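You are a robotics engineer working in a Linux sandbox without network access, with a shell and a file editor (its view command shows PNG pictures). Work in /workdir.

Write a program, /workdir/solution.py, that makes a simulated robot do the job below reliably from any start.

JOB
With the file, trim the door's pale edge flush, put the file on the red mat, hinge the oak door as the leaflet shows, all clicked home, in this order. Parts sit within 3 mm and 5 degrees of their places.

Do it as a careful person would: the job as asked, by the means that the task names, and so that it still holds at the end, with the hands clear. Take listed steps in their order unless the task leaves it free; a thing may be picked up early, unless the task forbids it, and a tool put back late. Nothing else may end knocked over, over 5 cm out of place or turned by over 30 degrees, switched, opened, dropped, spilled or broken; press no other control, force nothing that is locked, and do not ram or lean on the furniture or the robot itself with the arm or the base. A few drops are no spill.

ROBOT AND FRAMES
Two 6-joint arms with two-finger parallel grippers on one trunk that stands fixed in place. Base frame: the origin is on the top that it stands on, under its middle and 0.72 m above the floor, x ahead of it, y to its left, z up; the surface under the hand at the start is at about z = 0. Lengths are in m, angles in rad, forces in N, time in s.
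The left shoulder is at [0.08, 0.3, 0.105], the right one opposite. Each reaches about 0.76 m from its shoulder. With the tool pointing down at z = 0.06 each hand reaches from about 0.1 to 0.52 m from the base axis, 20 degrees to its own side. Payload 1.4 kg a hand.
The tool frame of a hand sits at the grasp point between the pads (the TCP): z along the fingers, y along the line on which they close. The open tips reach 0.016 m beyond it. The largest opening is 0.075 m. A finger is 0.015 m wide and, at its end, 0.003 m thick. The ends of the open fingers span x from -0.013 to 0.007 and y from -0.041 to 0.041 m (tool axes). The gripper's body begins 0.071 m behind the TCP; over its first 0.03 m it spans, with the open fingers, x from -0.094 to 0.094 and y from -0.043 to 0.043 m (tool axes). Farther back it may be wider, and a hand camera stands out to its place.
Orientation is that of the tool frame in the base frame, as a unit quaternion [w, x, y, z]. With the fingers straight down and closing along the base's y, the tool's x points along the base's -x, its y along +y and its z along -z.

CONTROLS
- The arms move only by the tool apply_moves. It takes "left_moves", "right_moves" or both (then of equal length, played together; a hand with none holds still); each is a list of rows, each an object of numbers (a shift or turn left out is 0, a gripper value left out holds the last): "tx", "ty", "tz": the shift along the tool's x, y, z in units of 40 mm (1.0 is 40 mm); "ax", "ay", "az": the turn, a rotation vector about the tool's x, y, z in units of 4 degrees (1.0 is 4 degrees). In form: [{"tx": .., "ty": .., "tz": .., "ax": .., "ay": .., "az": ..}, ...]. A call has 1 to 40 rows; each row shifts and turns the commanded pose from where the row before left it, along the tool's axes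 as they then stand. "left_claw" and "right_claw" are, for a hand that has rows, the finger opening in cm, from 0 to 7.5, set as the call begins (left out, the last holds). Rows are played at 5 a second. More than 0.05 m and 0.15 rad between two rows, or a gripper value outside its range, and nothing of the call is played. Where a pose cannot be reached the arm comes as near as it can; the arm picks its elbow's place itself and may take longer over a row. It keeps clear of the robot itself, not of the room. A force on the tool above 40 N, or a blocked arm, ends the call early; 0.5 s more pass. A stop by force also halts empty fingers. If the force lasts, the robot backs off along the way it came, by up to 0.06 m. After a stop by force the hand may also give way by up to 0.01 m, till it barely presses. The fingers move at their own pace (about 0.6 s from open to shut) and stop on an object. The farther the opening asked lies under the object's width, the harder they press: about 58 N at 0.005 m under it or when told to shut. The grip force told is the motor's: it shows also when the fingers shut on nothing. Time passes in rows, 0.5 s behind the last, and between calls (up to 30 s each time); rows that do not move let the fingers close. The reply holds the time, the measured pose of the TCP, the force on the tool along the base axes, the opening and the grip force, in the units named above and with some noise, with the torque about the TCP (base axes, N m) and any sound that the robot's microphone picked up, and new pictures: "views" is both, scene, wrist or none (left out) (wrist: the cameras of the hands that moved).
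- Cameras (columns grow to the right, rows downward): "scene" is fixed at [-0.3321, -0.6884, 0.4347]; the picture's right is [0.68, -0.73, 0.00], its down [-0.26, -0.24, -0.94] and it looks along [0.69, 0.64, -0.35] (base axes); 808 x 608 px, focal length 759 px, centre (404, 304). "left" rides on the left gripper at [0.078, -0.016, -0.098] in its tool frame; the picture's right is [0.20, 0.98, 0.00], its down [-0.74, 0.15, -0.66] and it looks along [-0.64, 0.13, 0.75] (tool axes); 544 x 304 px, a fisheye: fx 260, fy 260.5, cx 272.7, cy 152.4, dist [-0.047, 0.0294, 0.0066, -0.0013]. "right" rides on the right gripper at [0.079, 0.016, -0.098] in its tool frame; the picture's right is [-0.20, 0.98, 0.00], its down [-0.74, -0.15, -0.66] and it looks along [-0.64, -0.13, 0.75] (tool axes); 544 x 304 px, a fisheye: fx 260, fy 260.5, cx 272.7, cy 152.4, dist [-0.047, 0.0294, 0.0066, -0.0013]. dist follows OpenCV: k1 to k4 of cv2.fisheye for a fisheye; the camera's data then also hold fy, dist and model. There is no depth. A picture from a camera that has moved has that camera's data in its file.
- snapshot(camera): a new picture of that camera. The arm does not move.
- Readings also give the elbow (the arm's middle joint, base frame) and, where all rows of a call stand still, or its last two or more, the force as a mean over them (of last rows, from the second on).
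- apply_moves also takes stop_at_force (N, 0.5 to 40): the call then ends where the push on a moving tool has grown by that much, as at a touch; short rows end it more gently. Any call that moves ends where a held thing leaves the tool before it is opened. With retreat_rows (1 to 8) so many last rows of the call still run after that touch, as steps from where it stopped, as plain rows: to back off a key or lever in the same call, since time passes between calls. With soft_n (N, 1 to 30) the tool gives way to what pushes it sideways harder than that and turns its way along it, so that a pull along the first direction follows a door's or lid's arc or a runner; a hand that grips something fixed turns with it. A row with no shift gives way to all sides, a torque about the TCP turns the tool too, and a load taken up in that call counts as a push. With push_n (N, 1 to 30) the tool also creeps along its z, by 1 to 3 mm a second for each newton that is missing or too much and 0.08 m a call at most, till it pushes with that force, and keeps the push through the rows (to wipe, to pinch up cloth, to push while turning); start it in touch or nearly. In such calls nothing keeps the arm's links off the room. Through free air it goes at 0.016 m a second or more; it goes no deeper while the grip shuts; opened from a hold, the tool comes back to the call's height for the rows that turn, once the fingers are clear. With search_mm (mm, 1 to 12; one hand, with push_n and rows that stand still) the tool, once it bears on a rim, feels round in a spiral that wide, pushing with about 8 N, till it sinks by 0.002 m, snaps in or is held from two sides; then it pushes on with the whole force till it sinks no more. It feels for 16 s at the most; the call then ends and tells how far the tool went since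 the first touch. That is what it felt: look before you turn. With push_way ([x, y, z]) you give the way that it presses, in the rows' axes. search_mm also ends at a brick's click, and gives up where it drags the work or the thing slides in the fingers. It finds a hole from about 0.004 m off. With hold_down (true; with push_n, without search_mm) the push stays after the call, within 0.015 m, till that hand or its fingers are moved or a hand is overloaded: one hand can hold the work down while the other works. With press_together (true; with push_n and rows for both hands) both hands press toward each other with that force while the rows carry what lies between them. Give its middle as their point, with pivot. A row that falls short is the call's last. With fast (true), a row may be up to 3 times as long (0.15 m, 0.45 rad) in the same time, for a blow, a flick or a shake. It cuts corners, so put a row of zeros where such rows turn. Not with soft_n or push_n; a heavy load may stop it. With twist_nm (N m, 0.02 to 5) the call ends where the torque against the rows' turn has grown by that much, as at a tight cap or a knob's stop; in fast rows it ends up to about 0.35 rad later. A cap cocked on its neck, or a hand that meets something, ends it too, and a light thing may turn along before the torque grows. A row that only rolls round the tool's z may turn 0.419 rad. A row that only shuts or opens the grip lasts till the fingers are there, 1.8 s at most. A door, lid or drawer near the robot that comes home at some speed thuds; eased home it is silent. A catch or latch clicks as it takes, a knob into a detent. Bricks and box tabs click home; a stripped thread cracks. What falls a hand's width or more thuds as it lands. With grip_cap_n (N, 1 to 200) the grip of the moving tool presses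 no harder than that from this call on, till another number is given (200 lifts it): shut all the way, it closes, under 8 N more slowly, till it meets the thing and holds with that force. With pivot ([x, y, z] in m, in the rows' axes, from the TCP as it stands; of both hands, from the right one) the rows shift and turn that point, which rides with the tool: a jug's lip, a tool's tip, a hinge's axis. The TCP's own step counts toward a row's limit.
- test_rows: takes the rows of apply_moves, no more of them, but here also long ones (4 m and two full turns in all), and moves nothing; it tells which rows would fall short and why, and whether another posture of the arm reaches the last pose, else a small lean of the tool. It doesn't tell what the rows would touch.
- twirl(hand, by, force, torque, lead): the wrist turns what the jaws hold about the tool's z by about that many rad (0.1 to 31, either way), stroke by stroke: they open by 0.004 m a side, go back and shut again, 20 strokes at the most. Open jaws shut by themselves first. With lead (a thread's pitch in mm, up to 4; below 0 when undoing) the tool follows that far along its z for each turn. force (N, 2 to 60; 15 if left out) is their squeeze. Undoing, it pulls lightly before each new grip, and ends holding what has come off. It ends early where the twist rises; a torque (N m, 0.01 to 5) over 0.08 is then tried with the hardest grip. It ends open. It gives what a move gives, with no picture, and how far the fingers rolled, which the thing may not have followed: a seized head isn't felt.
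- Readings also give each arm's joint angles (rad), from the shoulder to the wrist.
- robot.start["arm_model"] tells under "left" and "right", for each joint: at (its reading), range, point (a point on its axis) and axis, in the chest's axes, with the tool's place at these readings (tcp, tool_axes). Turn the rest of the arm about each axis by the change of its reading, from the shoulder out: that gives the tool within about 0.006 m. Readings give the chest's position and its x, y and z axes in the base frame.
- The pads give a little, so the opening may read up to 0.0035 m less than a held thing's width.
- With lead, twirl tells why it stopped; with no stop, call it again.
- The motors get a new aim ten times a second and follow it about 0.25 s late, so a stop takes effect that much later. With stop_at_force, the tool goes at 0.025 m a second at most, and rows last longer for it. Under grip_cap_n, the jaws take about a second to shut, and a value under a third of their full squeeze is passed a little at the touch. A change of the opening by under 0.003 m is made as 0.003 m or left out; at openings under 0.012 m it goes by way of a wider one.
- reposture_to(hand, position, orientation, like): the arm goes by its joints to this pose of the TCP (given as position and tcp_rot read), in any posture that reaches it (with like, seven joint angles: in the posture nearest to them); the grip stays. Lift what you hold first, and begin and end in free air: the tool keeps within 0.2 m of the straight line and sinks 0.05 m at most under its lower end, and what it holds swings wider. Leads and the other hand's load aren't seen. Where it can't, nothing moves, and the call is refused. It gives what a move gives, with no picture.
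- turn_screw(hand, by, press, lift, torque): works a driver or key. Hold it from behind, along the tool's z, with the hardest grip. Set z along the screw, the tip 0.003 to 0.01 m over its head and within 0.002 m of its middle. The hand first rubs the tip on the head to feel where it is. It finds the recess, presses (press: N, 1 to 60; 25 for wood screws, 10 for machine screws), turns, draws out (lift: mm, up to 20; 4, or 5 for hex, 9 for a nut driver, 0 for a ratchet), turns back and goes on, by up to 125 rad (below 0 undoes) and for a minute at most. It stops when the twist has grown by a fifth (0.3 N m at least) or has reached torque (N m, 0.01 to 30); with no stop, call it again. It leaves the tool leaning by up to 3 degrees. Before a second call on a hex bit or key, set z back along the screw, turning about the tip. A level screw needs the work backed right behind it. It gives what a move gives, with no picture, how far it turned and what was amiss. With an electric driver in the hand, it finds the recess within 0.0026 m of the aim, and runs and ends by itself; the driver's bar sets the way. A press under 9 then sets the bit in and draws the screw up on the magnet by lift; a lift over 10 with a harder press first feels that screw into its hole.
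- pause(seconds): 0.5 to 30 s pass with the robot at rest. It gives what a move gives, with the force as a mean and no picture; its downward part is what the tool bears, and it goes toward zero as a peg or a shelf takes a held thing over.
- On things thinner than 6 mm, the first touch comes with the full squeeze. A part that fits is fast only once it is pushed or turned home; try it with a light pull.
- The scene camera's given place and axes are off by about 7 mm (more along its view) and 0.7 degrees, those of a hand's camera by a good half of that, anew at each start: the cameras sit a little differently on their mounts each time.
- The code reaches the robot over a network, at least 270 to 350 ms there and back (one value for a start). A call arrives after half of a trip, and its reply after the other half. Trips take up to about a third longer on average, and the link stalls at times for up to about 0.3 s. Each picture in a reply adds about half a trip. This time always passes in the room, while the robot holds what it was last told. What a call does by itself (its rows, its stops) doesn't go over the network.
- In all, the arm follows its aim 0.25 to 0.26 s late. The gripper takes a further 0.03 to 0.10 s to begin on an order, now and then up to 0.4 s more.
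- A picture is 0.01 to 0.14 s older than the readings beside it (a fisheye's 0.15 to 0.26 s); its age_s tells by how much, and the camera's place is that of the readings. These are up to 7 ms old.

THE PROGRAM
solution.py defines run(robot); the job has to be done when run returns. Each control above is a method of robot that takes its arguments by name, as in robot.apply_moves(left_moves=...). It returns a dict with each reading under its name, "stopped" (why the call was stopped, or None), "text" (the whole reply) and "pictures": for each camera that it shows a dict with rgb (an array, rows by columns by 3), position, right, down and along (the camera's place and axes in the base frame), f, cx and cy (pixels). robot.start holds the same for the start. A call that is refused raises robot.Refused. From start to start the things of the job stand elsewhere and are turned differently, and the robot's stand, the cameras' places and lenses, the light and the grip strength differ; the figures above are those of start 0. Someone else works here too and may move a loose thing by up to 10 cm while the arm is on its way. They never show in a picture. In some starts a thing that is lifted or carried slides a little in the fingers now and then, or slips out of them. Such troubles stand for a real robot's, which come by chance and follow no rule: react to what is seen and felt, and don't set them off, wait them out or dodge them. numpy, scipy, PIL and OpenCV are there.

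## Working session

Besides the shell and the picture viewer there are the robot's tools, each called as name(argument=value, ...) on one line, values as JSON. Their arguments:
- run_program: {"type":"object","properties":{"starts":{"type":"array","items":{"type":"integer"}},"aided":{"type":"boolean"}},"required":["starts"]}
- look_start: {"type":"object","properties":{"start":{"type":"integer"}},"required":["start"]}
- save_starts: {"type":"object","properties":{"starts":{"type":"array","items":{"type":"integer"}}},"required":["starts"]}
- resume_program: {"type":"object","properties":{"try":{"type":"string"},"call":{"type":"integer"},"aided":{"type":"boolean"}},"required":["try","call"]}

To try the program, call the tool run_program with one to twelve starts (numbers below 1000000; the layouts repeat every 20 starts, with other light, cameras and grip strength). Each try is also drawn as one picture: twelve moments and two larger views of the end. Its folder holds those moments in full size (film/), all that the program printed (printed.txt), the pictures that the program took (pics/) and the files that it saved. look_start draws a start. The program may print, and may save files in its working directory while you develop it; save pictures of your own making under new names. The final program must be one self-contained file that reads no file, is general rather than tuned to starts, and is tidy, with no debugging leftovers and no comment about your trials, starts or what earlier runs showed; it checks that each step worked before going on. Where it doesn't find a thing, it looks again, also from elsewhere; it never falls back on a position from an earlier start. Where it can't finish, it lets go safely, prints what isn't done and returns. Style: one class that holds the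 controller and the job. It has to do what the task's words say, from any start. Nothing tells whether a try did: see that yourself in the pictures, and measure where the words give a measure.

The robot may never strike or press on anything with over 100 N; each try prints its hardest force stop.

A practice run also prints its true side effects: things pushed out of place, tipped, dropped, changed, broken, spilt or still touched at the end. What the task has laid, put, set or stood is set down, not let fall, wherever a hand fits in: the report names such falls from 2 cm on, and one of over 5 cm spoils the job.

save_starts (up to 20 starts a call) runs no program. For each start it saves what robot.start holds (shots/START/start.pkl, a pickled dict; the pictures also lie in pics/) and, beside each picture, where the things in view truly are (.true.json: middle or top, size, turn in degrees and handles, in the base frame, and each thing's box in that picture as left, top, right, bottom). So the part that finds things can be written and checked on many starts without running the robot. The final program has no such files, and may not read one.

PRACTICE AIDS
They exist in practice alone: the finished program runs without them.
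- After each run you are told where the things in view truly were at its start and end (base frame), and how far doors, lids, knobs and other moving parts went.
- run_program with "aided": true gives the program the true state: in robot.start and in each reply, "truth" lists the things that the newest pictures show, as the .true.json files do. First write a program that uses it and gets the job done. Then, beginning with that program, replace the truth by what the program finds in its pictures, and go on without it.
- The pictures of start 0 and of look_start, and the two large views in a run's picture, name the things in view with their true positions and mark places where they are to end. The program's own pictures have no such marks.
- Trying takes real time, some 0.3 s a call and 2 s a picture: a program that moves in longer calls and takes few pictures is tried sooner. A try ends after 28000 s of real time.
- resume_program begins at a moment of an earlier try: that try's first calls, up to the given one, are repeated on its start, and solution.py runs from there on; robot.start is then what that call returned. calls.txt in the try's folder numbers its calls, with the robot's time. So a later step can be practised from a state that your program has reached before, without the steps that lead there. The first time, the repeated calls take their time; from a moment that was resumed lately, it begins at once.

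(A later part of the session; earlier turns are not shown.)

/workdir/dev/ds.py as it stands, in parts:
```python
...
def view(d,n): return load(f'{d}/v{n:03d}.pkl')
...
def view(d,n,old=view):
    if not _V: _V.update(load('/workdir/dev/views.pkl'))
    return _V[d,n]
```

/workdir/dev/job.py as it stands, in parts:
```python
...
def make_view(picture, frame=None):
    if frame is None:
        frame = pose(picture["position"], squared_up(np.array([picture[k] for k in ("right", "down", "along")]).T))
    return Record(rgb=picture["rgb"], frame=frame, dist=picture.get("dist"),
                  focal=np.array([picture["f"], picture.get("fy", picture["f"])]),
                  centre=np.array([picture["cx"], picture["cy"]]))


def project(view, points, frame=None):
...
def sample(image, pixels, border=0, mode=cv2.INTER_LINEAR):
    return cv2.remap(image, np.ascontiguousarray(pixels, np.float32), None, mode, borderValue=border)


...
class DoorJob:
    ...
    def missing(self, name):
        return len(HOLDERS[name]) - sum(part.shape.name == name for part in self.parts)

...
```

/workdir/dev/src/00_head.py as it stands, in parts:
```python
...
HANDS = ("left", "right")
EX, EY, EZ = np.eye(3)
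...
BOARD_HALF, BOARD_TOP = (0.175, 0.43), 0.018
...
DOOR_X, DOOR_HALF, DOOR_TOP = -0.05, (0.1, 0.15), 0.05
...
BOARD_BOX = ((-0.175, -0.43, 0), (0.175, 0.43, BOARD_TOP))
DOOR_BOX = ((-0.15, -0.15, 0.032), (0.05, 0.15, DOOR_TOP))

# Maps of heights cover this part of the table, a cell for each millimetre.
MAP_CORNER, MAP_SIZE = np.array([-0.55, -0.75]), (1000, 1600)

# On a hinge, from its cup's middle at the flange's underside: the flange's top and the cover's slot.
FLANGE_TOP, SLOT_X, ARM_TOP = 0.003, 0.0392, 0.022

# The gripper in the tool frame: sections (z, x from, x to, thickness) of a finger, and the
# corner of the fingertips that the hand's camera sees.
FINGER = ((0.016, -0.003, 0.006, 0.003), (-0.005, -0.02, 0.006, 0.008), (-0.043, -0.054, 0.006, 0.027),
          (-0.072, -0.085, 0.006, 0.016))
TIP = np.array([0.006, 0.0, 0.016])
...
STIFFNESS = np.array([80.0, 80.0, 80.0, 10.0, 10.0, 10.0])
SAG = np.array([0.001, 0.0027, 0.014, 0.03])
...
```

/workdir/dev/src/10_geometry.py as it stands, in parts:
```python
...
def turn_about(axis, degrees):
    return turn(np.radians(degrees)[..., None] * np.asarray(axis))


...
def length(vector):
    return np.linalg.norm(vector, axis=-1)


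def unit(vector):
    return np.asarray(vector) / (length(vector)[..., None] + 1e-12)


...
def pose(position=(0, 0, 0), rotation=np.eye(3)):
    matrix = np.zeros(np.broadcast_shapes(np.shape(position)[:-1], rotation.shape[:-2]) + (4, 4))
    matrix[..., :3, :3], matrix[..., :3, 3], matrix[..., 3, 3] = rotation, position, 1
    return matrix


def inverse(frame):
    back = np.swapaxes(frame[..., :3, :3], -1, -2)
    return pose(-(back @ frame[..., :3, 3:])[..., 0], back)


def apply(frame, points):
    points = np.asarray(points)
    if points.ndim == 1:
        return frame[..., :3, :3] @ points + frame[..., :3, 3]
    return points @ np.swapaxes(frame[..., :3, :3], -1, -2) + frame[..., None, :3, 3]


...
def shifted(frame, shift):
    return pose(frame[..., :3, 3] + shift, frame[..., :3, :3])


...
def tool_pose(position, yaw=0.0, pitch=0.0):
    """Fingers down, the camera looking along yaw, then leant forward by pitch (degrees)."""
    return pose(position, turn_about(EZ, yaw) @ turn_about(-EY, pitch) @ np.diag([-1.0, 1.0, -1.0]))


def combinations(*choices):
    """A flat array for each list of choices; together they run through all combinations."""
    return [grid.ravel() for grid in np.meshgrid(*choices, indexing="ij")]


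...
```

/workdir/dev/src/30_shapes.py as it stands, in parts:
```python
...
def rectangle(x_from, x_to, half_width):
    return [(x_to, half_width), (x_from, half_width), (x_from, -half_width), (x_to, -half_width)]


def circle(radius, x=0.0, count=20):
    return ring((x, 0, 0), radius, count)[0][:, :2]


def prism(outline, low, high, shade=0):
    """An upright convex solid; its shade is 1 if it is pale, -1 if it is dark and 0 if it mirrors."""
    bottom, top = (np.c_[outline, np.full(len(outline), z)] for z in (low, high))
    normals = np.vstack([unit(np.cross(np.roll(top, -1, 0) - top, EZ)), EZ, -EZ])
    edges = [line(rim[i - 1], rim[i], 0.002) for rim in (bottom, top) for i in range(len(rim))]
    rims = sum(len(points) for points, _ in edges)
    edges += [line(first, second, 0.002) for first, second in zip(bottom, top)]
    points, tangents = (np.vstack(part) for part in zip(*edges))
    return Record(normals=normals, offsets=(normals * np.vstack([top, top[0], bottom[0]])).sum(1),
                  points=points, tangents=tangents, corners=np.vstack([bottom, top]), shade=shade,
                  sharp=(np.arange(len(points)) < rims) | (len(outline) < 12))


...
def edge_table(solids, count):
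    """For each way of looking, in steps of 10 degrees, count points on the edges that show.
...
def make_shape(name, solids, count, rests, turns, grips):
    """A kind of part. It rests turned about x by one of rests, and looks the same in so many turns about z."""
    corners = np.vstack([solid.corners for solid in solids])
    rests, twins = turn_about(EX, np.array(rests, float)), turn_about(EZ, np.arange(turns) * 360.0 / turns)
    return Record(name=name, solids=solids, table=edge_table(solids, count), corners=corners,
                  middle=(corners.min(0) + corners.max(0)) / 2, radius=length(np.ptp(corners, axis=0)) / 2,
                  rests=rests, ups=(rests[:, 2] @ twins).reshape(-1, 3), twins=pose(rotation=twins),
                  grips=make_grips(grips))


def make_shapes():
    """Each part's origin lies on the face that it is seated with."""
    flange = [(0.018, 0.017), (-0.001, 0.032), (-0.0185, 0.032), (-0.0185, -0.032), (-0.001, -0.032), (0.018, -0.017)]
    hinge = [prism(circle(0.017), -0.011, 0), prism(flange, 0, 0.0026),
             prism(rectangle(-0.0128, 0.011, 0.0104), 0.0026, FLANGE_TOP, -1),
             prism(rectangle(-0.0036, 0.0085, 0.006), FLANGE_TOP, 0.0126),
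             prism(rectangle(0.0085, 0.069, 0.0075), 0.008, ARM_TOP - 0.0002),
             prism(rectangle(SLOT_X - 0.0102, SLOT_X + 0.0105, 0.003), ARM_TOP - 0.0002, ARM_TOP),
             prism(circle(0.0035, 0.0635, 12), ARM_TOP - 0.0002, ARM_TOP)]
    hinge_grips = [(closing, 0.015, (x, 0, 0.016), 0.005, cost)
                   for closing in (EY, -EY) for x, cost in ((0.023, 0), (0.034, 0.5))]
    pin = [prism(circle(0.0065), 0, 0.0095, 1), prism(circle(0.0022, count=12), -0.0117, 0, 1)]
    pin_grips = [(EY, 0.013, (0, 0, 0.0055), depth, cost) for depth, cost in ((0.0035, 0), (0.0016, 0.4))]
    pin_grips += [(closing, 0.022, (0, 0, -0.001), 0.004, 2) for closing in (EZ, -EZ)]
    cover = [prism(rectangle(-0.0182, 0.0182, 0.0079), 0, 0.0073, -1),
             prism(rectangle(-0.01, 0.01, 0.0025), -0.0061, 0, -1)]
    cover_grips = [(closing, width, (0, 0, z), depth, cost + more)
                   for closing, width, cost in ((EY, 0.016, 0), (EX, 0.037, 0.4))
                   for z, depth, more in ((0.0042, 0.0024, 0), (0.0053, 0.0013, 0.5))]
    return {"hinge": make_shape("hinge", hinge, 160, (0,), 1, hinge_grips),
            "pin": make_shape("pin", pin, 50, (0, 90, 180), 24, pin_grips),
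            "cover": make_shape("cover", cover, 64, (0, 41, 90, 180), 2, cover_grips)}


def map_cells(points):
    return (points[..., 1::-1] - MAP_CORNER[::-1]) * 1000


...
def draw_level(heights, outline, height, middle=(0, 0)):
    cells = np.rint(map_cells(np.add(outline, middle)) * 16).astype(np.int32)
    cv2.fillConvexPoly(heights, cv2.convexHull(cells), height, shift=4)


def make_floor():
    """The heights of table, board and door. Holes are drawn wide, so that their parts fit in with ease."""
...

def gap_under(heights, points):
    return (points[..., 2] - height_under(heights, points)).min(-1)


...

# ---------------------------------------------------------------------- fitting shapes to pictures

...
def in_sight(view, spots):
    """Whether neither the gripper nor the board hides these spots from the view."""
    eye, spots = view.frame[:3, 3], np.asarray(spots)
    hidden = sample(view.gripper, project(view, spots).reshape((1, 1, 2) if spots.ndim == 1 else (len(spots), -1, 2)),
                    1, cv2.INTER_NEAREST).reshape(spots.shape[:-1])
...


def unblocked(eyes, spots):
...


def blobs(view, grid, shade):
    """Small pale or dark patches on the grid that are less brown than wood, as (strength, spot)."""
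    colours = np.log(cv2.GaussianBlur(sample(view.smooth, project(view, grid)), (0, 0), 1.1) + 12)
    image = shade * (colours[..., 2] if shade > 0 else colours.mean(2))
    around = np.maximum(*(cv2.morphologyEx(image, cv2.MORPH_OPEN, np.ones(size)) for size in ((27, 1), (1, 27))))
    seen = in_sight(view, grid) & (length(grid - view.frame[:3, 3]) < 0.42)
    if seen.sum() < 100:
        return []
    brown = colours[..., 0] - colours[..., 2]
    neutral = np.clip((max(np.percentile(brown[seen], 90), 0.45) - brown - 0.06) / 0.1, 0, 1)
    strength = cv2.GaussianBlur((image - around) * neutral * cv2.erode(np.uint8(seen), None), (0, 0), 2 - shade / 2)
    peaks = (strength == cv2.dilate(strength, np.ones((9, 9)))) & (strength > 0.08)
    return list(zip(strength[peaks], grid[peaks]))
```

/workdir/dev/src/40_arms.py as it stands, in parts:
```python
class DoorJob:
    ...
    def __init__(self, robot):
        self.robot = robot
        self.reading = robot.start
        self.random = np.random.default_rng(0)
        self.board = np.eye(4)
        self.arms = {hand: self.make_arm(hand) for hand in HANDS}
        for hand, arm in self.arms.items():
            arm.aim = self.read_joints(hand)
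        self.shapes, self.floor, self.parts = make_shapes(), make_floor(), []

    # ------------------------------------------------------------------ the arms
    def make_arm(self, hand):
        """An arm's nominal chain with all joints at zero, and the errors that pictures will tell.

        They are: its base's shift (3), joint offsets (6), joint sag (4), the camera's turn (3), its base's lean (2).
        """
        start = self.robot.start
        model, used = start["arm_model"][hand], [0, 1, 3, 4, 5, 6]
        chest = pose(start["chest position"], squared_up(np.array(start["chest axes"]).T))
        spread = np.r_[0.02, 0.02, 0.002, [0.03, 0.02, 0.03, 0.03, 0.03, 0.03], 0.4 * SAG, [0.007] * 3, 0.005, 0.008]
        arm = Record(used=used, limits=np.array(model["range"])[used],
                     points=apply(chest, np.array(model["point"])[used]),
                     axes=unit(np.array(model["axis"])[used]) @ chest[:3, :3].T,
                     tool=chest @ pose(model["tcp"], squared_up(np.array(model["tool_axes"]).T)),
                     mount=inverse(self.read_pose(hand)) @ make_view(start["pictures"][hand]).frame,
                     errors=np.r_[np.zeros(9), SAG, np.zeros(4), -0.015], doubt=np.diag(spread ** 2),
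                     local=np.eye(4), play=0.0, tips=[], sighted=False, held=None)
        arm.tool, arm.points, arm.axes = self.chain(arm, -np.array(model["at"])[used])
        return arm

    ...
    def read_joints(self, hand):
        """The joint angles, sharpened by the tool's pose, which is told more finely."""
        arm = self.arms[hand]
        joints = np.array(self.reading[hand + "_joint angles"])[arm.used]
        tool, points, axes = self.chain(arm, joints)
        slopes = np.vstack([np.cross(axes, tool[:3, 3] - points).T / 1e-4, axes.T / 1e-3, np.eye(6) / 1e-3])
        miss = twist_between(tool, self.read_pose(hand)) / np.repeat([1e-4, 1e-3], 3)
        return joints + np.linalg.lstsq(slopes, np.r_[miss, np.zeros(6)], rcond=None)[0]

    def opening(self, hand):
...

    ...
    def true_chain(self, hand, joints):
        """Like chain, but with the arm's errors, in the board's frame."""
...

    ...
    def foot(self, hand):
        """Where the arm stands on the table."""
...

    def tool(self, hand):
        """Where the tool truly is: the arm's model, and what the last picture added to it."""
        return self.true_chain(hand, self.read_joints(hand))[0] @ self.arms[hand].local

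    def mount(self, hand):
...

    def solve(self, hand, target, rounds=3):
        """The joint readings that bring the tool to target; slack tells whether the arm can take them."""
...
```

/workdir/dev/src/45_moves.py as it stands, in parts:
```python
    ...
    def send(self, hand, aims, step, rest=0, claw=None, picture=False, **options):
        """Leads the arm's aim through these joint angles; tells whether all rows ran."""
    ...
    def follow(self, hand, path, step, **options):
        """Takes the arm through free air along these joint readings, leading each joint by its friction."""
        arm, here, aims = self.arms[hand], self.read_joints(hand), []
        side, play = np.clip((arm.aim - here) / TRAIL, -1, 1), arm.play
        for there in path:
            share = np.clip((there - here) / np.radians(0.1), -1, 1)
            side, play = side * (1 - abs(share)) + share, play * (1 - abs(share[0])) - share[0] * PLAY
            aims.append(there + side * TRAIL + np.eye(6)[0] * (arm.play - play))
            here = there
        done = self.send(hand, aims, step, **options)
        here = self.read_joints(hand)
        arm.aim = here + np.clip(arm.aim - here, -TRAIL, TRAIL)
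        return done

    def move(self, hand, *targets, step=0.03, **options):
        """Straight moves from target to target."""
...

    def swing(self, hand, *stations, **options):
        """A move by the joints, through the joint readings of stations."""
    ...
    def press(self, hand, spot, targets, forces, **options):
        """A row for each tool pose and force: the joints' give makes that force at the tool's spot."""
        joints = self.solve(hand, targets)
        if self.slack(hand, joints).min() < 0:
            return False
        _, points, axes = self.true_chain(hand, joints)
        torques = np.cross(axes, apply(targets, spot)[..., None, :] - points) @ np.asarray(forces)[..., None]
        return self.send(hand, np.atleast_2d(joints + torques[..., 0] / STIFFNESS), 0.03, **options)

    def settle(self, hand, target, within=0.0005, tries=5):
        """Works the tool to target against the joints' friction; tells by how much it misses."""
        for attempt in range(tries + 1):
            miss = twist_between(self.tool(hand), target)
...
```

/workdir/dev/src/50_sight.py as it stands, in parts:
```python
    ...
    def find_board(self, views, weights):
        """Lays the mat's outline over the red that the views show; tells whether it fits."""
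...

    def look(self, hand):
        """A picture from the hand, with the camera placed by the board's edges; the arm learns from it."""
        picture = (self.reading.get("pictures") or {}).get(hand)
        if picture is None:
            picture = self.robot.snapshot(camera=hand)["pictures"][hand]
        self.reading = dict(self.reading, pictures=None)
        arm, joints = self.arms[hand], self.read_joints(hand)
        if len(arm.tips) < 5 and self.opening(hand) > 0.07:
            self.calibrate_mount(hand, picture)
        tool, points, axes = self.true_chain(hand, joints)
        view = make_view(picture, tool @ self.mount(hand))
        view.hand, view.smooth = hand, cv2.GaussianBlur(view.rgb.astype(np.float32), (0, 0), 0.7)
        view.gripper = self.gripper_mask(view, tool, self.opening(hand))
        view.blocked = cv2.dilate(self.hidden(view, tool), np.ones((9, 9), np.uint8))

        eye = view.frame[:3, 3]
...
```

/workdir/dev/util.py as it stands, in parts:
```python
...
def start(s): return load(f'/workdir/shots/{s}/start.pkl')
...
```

View /workdir/pics/b.png

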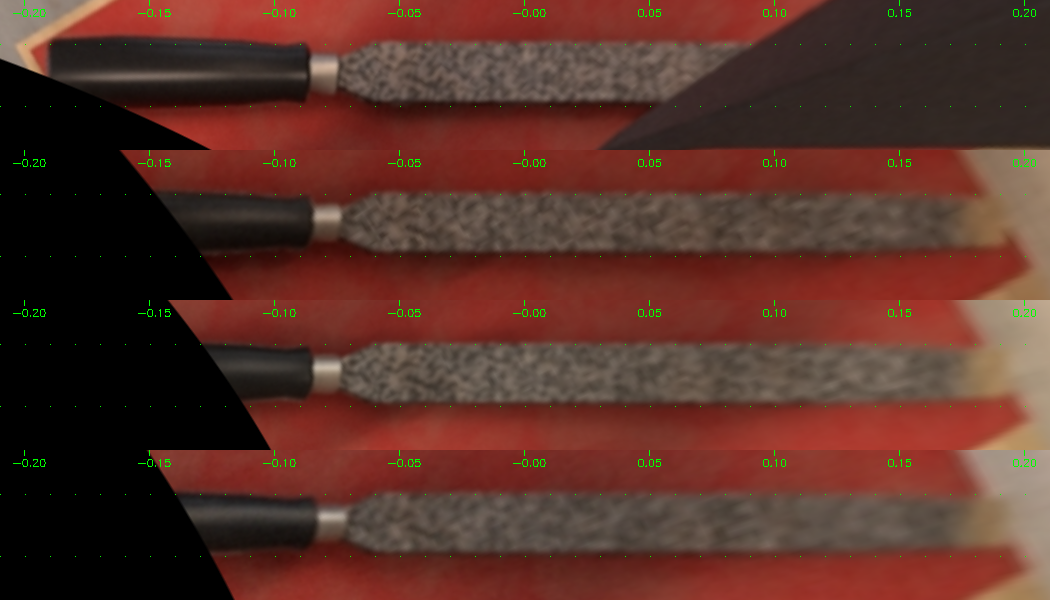

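```bash
cd /workdir/dev/src; python - <<'E'
import re
def sub(f,a,b,n=1):
    s=open(f).read(); assert s.count(a)>=1,(f,a); open(f,'w').write(s.replace(a,b) if n==0 else s.replace(a,b,n))
sub('00_head.py','''# Maps of heights''','''EDGE_X = DOOR_X - DOOR_HALF[0]

# Maps of heights''')
sub('00_head.py','''DOOR_BOX = ((-0.15, -0.15, 0.032), (0.05, 0.15, DOOR_TOP))

EDGE_X = DOOR_X - DOOR_HALF[0]
''','''DOOR_BOX = ((-0.15, -0.15, 0.032), (0.05, 0.15, DOOR_TOP))
EDGE_X = DOOR_X - DOOR_HALF[0]

# Where the hands look for loose things: first, and then if something is still missing.
NEAR_SPOTS = ((-0.2, -0.04), (-0.2, 0.15), (-0.2, 0.33), (-0.12, 0.46), (0.04, 0.46), (-0.04, 0.28))
FAR_SPOTS = ((0.08, 0.3), (0.06, 0.58), (-0.12, 0.58), (-0.3, 0.14), (-0.07, 0.08), (0.1, 0.08), (0.1, -0.12),
             (-0.07, -0.12), (-0.22, -0.2), (-0.05, -0.32), (-0.2, -0.45))

# Level places where a part can be set down to take it anew.
RESTING_SPOTS = ((-0.09, 0.09), (-0.09, 0), (-0.09, -0.09), (-0.04, 0.04), (-0.055, 0.2), (-0.05, 0.29), (-0.045, 0.385),
                 (0.05, 0.385), (-0.125, 0.285))
''')
sub('00_head.py','''# The gripper in the tool''','''# On the file, from its middle towards its tip: where it is held, and where its weight acts.
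FILE_GRIP, FILE_BALANCE = -0.03, -0.035

# The gripper in the tool''')

sub('10_geometry.py','''def combinations(''','''def backed_off(tool, distance):
    """The tool raised as steeply as the planes of its fingers allow."""
    closing = tool[..., :3, 1]
    return shifted(tool, distance * unit(EZ - closing[..., 2:] * closing))


def combinations(''')

sub('30_shapes.py','''def prism(outline, low, high, shade=0):
    """An upright convex solid; its shade is 1 if it is pale, -1 if it is dark and 0 if it mirrors."""
    bottom, top = (np.c_[outline, np.full(len(outline), z)] for z in (low, high))
    normals = np.vstack([unit(np.cross(np.roll(top, -1, 0) - top, EZ)), EZ, -EZ])
''','''def prism(outline, low, high, shade=0, axes=np.eye(3)):
    """A convex solid along the third of axes; its shade is 1 if it is pale, -1 if it is dark and 0 if it mirrors."""
    bottom, top = (np.c_[outline, np.full(len(outline), z)] @ axes for z in (low, high))
    normals = np.vstack([unit(np.cross(np.roll(top, -1, 0) - top, axes[2])), axes[2], -axes[2]])
''')
sub('30_shapes.py','''    return Record(name=name, solids=solids, table=edge_table(solids, count), corners=corners,
''','''    return Record(name=name, solids=solids, table=edge_table(solids, count), corners=corners,
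                  outline=np.vstack([corners] + [solid.points[::6] for solid in solids]),
''')
sub('30_shapes.py','''    return {"hinge": make''','''    along_x = np.array([EY, EZ, EX])
    file = [prism(rectangle(-0.065, 0.1885, 0.0122), -0.003, 0.003),
            prism(circle(0.007, count=12), -0.086, -0.074, 1, along_x),
            prism(circle(0.011, count=12), -0.1885, -0.086, -1, along_x)]
    file_grips = [(closing, 0.025, (FILE_GRIP, 0, 0), 0.004, 0) for closing in (EY, -EY)]
    return {"file": make_shape("file", file, 160, (0,), 1, file_grips),
            "hinge": make''')
sub('30_shapes.py','''def map_cells(points):''','''def make_gripper():
    """Points on the outside of the shut gripper, and the side (1, -1 or 0) to which each one opens."""
    levels = np.array([16, 13, 10, 6, 1, -5, -13, -22, -32, -43, -57, -72]) / 1000
    z, share, outer, side = combinations(levels, (0, 0.5, 1), (0, 1), (1, -1))
    table = np.array(FINGER)[::-1].T
    back, front, thick = (np.interp(z, table[0], column) for column in table[1:])
    body = np.c_[tuple(combinations((-0.097, -0.06, -0.025, 0.014), (-0.047, 0, 0.047), (-0.068, -0.1)))]
    wrist = np.c_[tuple(combinations((-0.085, -0.005), (-0.04, 0.04), (-0.15, -0.22)))]
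    ways = unit(np.c_[tuple(combinations(*[(-1, 0, 1)] * 3))])
    camera = 0.022 * ways + (0.078, 0, -0.098) + 0.016 * np.sign(ways) * EY
    points = np.vstack([np.c_[back + share * (front - back), side * outer * thick, z], body, wrist, camera])
    return Record(points=points, sides=np.r_[side, np.zeros(len(points) - len(side))])


def map_cells(points):''')
sub('30_shapes.py','''def gap_under(heights''','''def widened(heights, cells):
    return cv2.dilate(heights, cv2.getStructuringElement(cv2.MORPH_ELLIPSE, (2 * cells + 1,) * 2))


def gap_under(heights''')
sub('30_shapes.py','''# ---------------------------------------------------------------------- fitting shapes''','''def laid_file(shape, spot, yaw, floor):
    """The pose in which the file comes to rest over spot."""
    frames = pose(spot, turn_about(EZ, yaw) @ turn_about(EY, np.arange(-20, 20, 0.25)))
    frames = shifted(frames, -gap_under(floor, apply(frames, shape.outline))[:, None] * EZ)
    return frames[apply(frames, FILE_BALANCE * EX)[:, 2].argmin()]


# ---------------------------------------------------------------------- fitting shapes''')
sub('30_shapes.py','''def blobs(view, grid, shade):''','''def grid_colours(view, grid):
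    """The logarithms of the colours that the view shows on a grid, and where it shows them."""
    colours = np.log(cv2.GaussianBlur(sample(view.smooth, project(view, grid)), (0, 0), 1.1) + 12)
    return colours, in_sight(view, grid) & (length(grid - view.frame[:3, 3]) < 0.42)


def file_marks(view, grid):
    """How much darker, and how much greyer, than both its sides each point of the grid is; and whether it shows."""
    colours, seen = grid_colours(view, grid)
    disc = cv2.getStructuringElement(cv2.MORPH_ELLIPSE, (19, 19))
    marks = [cv2.morphologyEx(image * seen, cv2.MORPH_BLACKHAT, disc)
             for image in (colours[..., 0], colours[..., 0] - colours[..., 2])]
    return np.dstack([marks[0].clip(0, 1), (2 * marks[1]).clip(0, 1), np.ones(seen.shape, np.float32)]) * seen[..., None]


def ridge_heights(view, ys):
    """How much paler than the door's top the strip above its near edge is at each of ys, and whether that shows."""
    zs = np.arange(0.0505, 0.06, 0.0005)
    grid = np.stack(np.broadcast_arrays(EDGE_X, ys[:, None], zs), -1)
    light = np.log(cv2.blur(sample(view.smooth, project(view, grid))[..., 1], (1, 5)) + 8)
    seen = cv2.erode(np.uint8(in_sight(view, grid).all(1))[:, None], np.ones((9, 1)))[:, 0] > 0
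    return light[:, zs < 0.0532].max(1) - np.median(light[:, zs > 0.0552], 1), seen


def blobs(view, grid, shade):''')
sub('30_shapes.py','''    colours = np.log(cv2.GaussianBlur(sample(view.smooth, project(view, grid)), (0, 0), 1.1) + 12)
    image = shade''','''    colours, seen = grid_colours(view, grid)
    image = shade''')
sub('30_shapes.py','''    seen = in_sight(view, grid) & (length(grid - view.frame[:3, 3]) < 0.42)
    if seen.sum()''','''    if seen.sum()''')
sub('40_arms.py','''        self.shapes, self.floor, self.parts = make_shapes(), make_floor(), []
''','''        self.shapes, self.gripper, self.floor = make_shapes(), make_gripper(), make_floor()
        self.parts, self.mirages, self.shunned = [], [], []
''')
sub('40_arms.py','''        for hand, arm in self.arms.items():
            arm.aim = self.read_joints(hand)
''','''        for hand, arm in self.arms.items():
            arm.aim = self.read_joints(hand)
''')
sub('40_arms.py',"tips=[], sighted=False, held=None)","strain=0.0, tips=[], sighted=False, parked=False, held=None)")
E
cat > 47_room.py <<'E'
    # ------------------------------------------------------------------ keeping clear of things

    def room(self, without=None):
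        """Height maps of all that stands on the table, widened by 1, 4 and 12 mm."""
        things, tall = np.zeros_like(self.floor), np.zeros_like(self.floor)
        solids = [apply(part.pose, solid.corners) for part in self.parts for solid in part.shape.solids
                  if part is not without and part.in_hand is None]
        for corners in sorted(solids, key=lambda corners: corners[:, 2].max()):
            draw_level(things, corners[:, :2], corners[:, 2].max())
        leaflets = np.arange(MAP_SIZE[0]) / 1000 + MAP_CORNER[0] - BOARD_HALF[0] + 0.008
        tall += np.clip(2.7 * leaflets, 0, 0.3)[:, None]
        for hand in HANDS:
            draw_level(tall, rectangle(-0.04, 0.04, 0.1), 0.004, self.foot(hand)[:2])
            draw_level(tall, circle(0.07), 0.3, self.foot(hand)[:2])
        draw_level(tall, circle(0.062), 0.5, inverse(self.board)[:2, 3])
        return [np.maximum(widened(np.maximum(self.floor, things), cells), tall) for cells in (1, 4, 12)]

    def gripper_points(self, tools, openings):
        openings = np.asarray(openings)[..., None, None]
        return apply(tools, self.gripper.points + openings / 2 * self.gripper.sides[:, None] * EY)

    def pose_costs(self, hand, tools, openings, room, margin=0.0):
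        """How awkward each tool pose is; infinite where it is out of reach or has less than margin under it."""
        costs, openings = np.full(len(tools), np.inf), np.broadcast_to(openings, len(tools))
        for first in range(0, len(tools), 4000):
            slack = self.slack(hand, self.solve(hand, tools[first:first + 4000], 1))
            some, slack = first + np.flatnonzero(slack > 0.05), slack[slack > 0.05]
            points = self.gripper_points(tools[some], openings[some])
            tight, loose = (gap_under(heights, points) - margin for heights in room[:2])
            camera = length((apply(tools[some], self.mount(hand)[:3, 3]) - self.foot(hand))[:, :2])
            lean = np.degrees(np.arccos(-tools[some, 2, 2].clip(-1, 1)))
            cost = 0.08 / slack + (lean / 45) ** 2 + np.clip(-loose / 0.002, 0, 1) + np.clip(1 - tight / 0.0015, 0, 1)
            costs[some] = np.where((tight > 0) & (camera > 0.1), cost, np.inf)
        for other, tool in self.shunned:
            near = (length(tools[:, :3, 3] - tool[:3, 3]) < 0.01) & ((tools * tool)[:, :3, :3].sum((1, 2)) > 2.96)
            costs += 4.0 * near * (other == hand)
        return costs

    def route(self, hand, stations, heights, margin):
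        """Joint readings through these stations, raised so that margin stays under the gripper and what it holds."""
        arm = self.arms[hand]
        path = np.vstack([np.linspace(first, second, int(np.abs(second - first).max() / 0.07) + 2)
                          for first, second in zip(stations, stations[1:])])
        tools = self.true_chain(hand, path)[0] @ arm.local
        points = [self.gripper_points(tools, opening) for opening in (self.opening(hand), 0.075 * (arm.held is None))]
        if arm.held is not None:
            points[1] = apply(tools @ arm.held.in_hand, arm.held.shape.outline)
        lifts = np.clip(margin - gap_under(heights, np.concatenate(points, 1)), 0, None)
        path = self.solve(hand, shifted(tools, cv2.dilate(lifts[:, None], np.ones((3, 1))) * EZ))
        return np.vstack([path, stations[-1]]) if lifts.max() < 0.14 and self.slack(hand, path).min() > 0 else None

    def travel(self, hand, target, **options):
        """Takes the tool to target over all that is in its way, after the other hand has made room."""
        other = HANDS[hand == "left"]
        if not self.arms[other].parked:
            self.park(other)
        self.arms[hand].parked = False
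        return self.go_over(hand, target, **options)

    def go_over(self, hand, target, **options):
        arm, heights = self.arms[hand], self.room()[2]
        here, there = self.read_joints(hand), self.solve(hand, target)
        middle = self.solve(hand, tool_pose(self.foot(hand) + (0.24, 0, 0.14), 0, 5))
        middle[0] = (here[0] + there[0]) / 2
        for margin in (0.05, 0.025, 0.008) if arm.held is None else (0.022, 0.008):
            for stations in ((here, there), (here, middle, there)):
                path = self.route(hand, stations, heights, margin)
                if path is not None:
                    return self.follow(hand, path, 0.045, rest=2, **options)
        return False

    def park(self, hand):
        side = 1 if hand == "left" else -1
        self.arms[hand].parked = self.go_over(hand, tool_pose(self.foot(hand) + (0.2, side * 0.12, 0.18), side * 20, 5))

    def gaze(self, hand, spot, swerve, distance, pitch=5):
        """A view of spot from about that distance, about swerve degrees off the arm's own line; None if there is none."""
        way, eye = spot - self.foot(hand), self.mount(hand)[:3, 3]
        turns, leans, scales = combinations(np.arange(-90, 91, 10.0), np.arange(-48, 41, 8.0), (1, 1.1, 1.25, 1.4))
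        tools = tool_pose((0, 0, 0), np.degrees(np.arctan2(way[1], way[0])) + swerve + turns, pitch + leans)
        aims = eye + unit(TIP + 0.012 * EX - eye) * distance * scales[:, None]
        tools = shifted(tools, spot - apply(tools, aims[:, None])[:, 0])
        costs = self.pose_costs(hand, tools, 0.075, self.room(), 0.015) + np.abs(turns) / 20 + np.abs(leans) / 16 + 8 * scales
        costs[~unblocked(apply(tools, eye), spot + 0.002 * EZ)] = np.inf
        if np.isfinite(costs.min()) and self.travel(hand, tools[costs.argmin()], claw=0.075, picture=True):
            return self.look(hand)
        return None

    def nearest_hands(self, spot):
        """The hands in the order in which they suit a look at spot; one that is at work comes first if it can."""
        return sorted(HANDS, key=lambda hand: length(spot - self.foot(hand)) + 0.12 * self.arms[hand].parked)

    def views_of(self, spot, swerves, distance):
        """Views of spot from several sides, by the first hand that gets any."""
        for hand in self.nearest_hands(spot):
            views = [view for view in (self.gaze(hand, spot, swerve, distance) for swerve in swerves) if view is not None]
            if views:
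                return views
        return []

E
cat >> 50_sight.py <<'E'

    def get_bearings(self):
        """Finds the board, and lets each arm learn its errors from a few looks at it."""
        views, weights = [make_view(self.robot.start["pictures"][camera]) for camera in ("scene", "right")], [1, 0.2]
        for x, y in ((0.3, -0.3), (0.3, -0.15), (0.28, -0.42)):
            self.move("right", tool_pose((x, y, 0.22), 0, 15), rest=2, picture=True)
            views, weights = views + [make_view(self.picture("right"))], weights + [0.3]
            if self.find_board(views, weights):
                break
        else:
            return False
        for hand, side in (("right", -1), ("left", 1)):
            arm = self.arms[hand]
            stations = ((-0.05, 0.13, 0.2, -15, 15), (-0.1, 0.13, 0.13, -70, 10), (-0.03, 0.12, 0.12, 20, 20),
                        (-0.08, 0.25, 0.13, 0, 0), (-0.05, 0.05, 0.17, -30, 10), (-0.02, 0.2, 0.17, -45, 10))
            for count, (x, y, z, yaw, pitch) in enumerate(stations):
                joints = self.solve(hand, tool_pose((x, side * y, z), side * yaw, pitch))
                if self.slack(hand, joints) > 0 and (count < 4 or not arm.sighted):
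                    self.swing(hand, joints, rest=2, picture=True)
                    self.look(hand)
            if not arm.sighted:
                return False
            if hand == "right":
                self.board = self.board @ pose(-arm.errors[:3] * (1, 1, 0))
                arm.errors[:2] = 0
                self.park(hand)
        return True

E
python - <<'E'
def sub(f,a,b,n=1):
    s=open(f).read(); assert s.count(a)>=1,(f,a); open(f,'w').write(s.replace(a,b,n))
sub('50_sight.py','''    def look(self, hand):
        """A picture from the hand, with the camera placed by the board's edges; the arm learns from it."""
        picture = (self.reading.get("pictures") or {}).get(hand)
        if picture is None:
            picture = self.robot.snapshot(camera=hand)["pictures"][hand]
        self.reading = dict(self.reading, pictures=None)
        arm, joints = self.arms[hand], self.read_joints(hand)
''','''    def picture(self, hand):
        """The picture that came with the last move, or else a new one."""
        pictures, self.reading = self.reading.get("pictures") or {}, dict(self.reading, pictures=None)
        return pictures[hand] if hand in pictures else self.robot.snapshot(camera=hand)["pictures"][hand]

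    def look(self, hand):
        """A picture from the hand, with the camera placed by the board's edges; the arm learns from it."""
        arm, picture = self.arms[hand], self.picture(hand)
        joints = self.read_joints(hand) - arm.strain
''')
sub('40_arms.py','''        return self.true_chain(hand, self.read_joints(hand))[0] @ self.arms[hand].local''','''        arm = self.arms[hand]
        return self.true_chain(hand, self.read_joints(hand) - arm.strain)[0] @ arm.local''')
sub('45_moves.py','''        torques = np.cross(axes, apply(targets, spot)[..., None, :] - points) @ np.asarray(forces)[..., None]
        return self.send(hand, np.atleast_2d(joints + torques[..., 0] / STIFFNESS), 0.03, **options)
''','''        torques = np.cross(axes, apply(targets, spot)[..., None, :] - points) @ np.asarray(forces)[..., None]
        torques = torques.reshape(-1, 6)
        strains = torques * np.r_[0, SAG, 0]
        self.arms[hand].strain = strains[-1]
        return self.send(hand, joints + torques / STIFFNESS + strains, 0.03, **options)
''')
sub('45_moves.py','''        done = self.send(hand, aims, step, **options)
        here = self.read_joints(hand)
''','''        done, arm.strain = self.send(hand, aims, step, **options), 0.0
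        here = self.read_joints(hand)
''')
E
```

```text
(no output)
```

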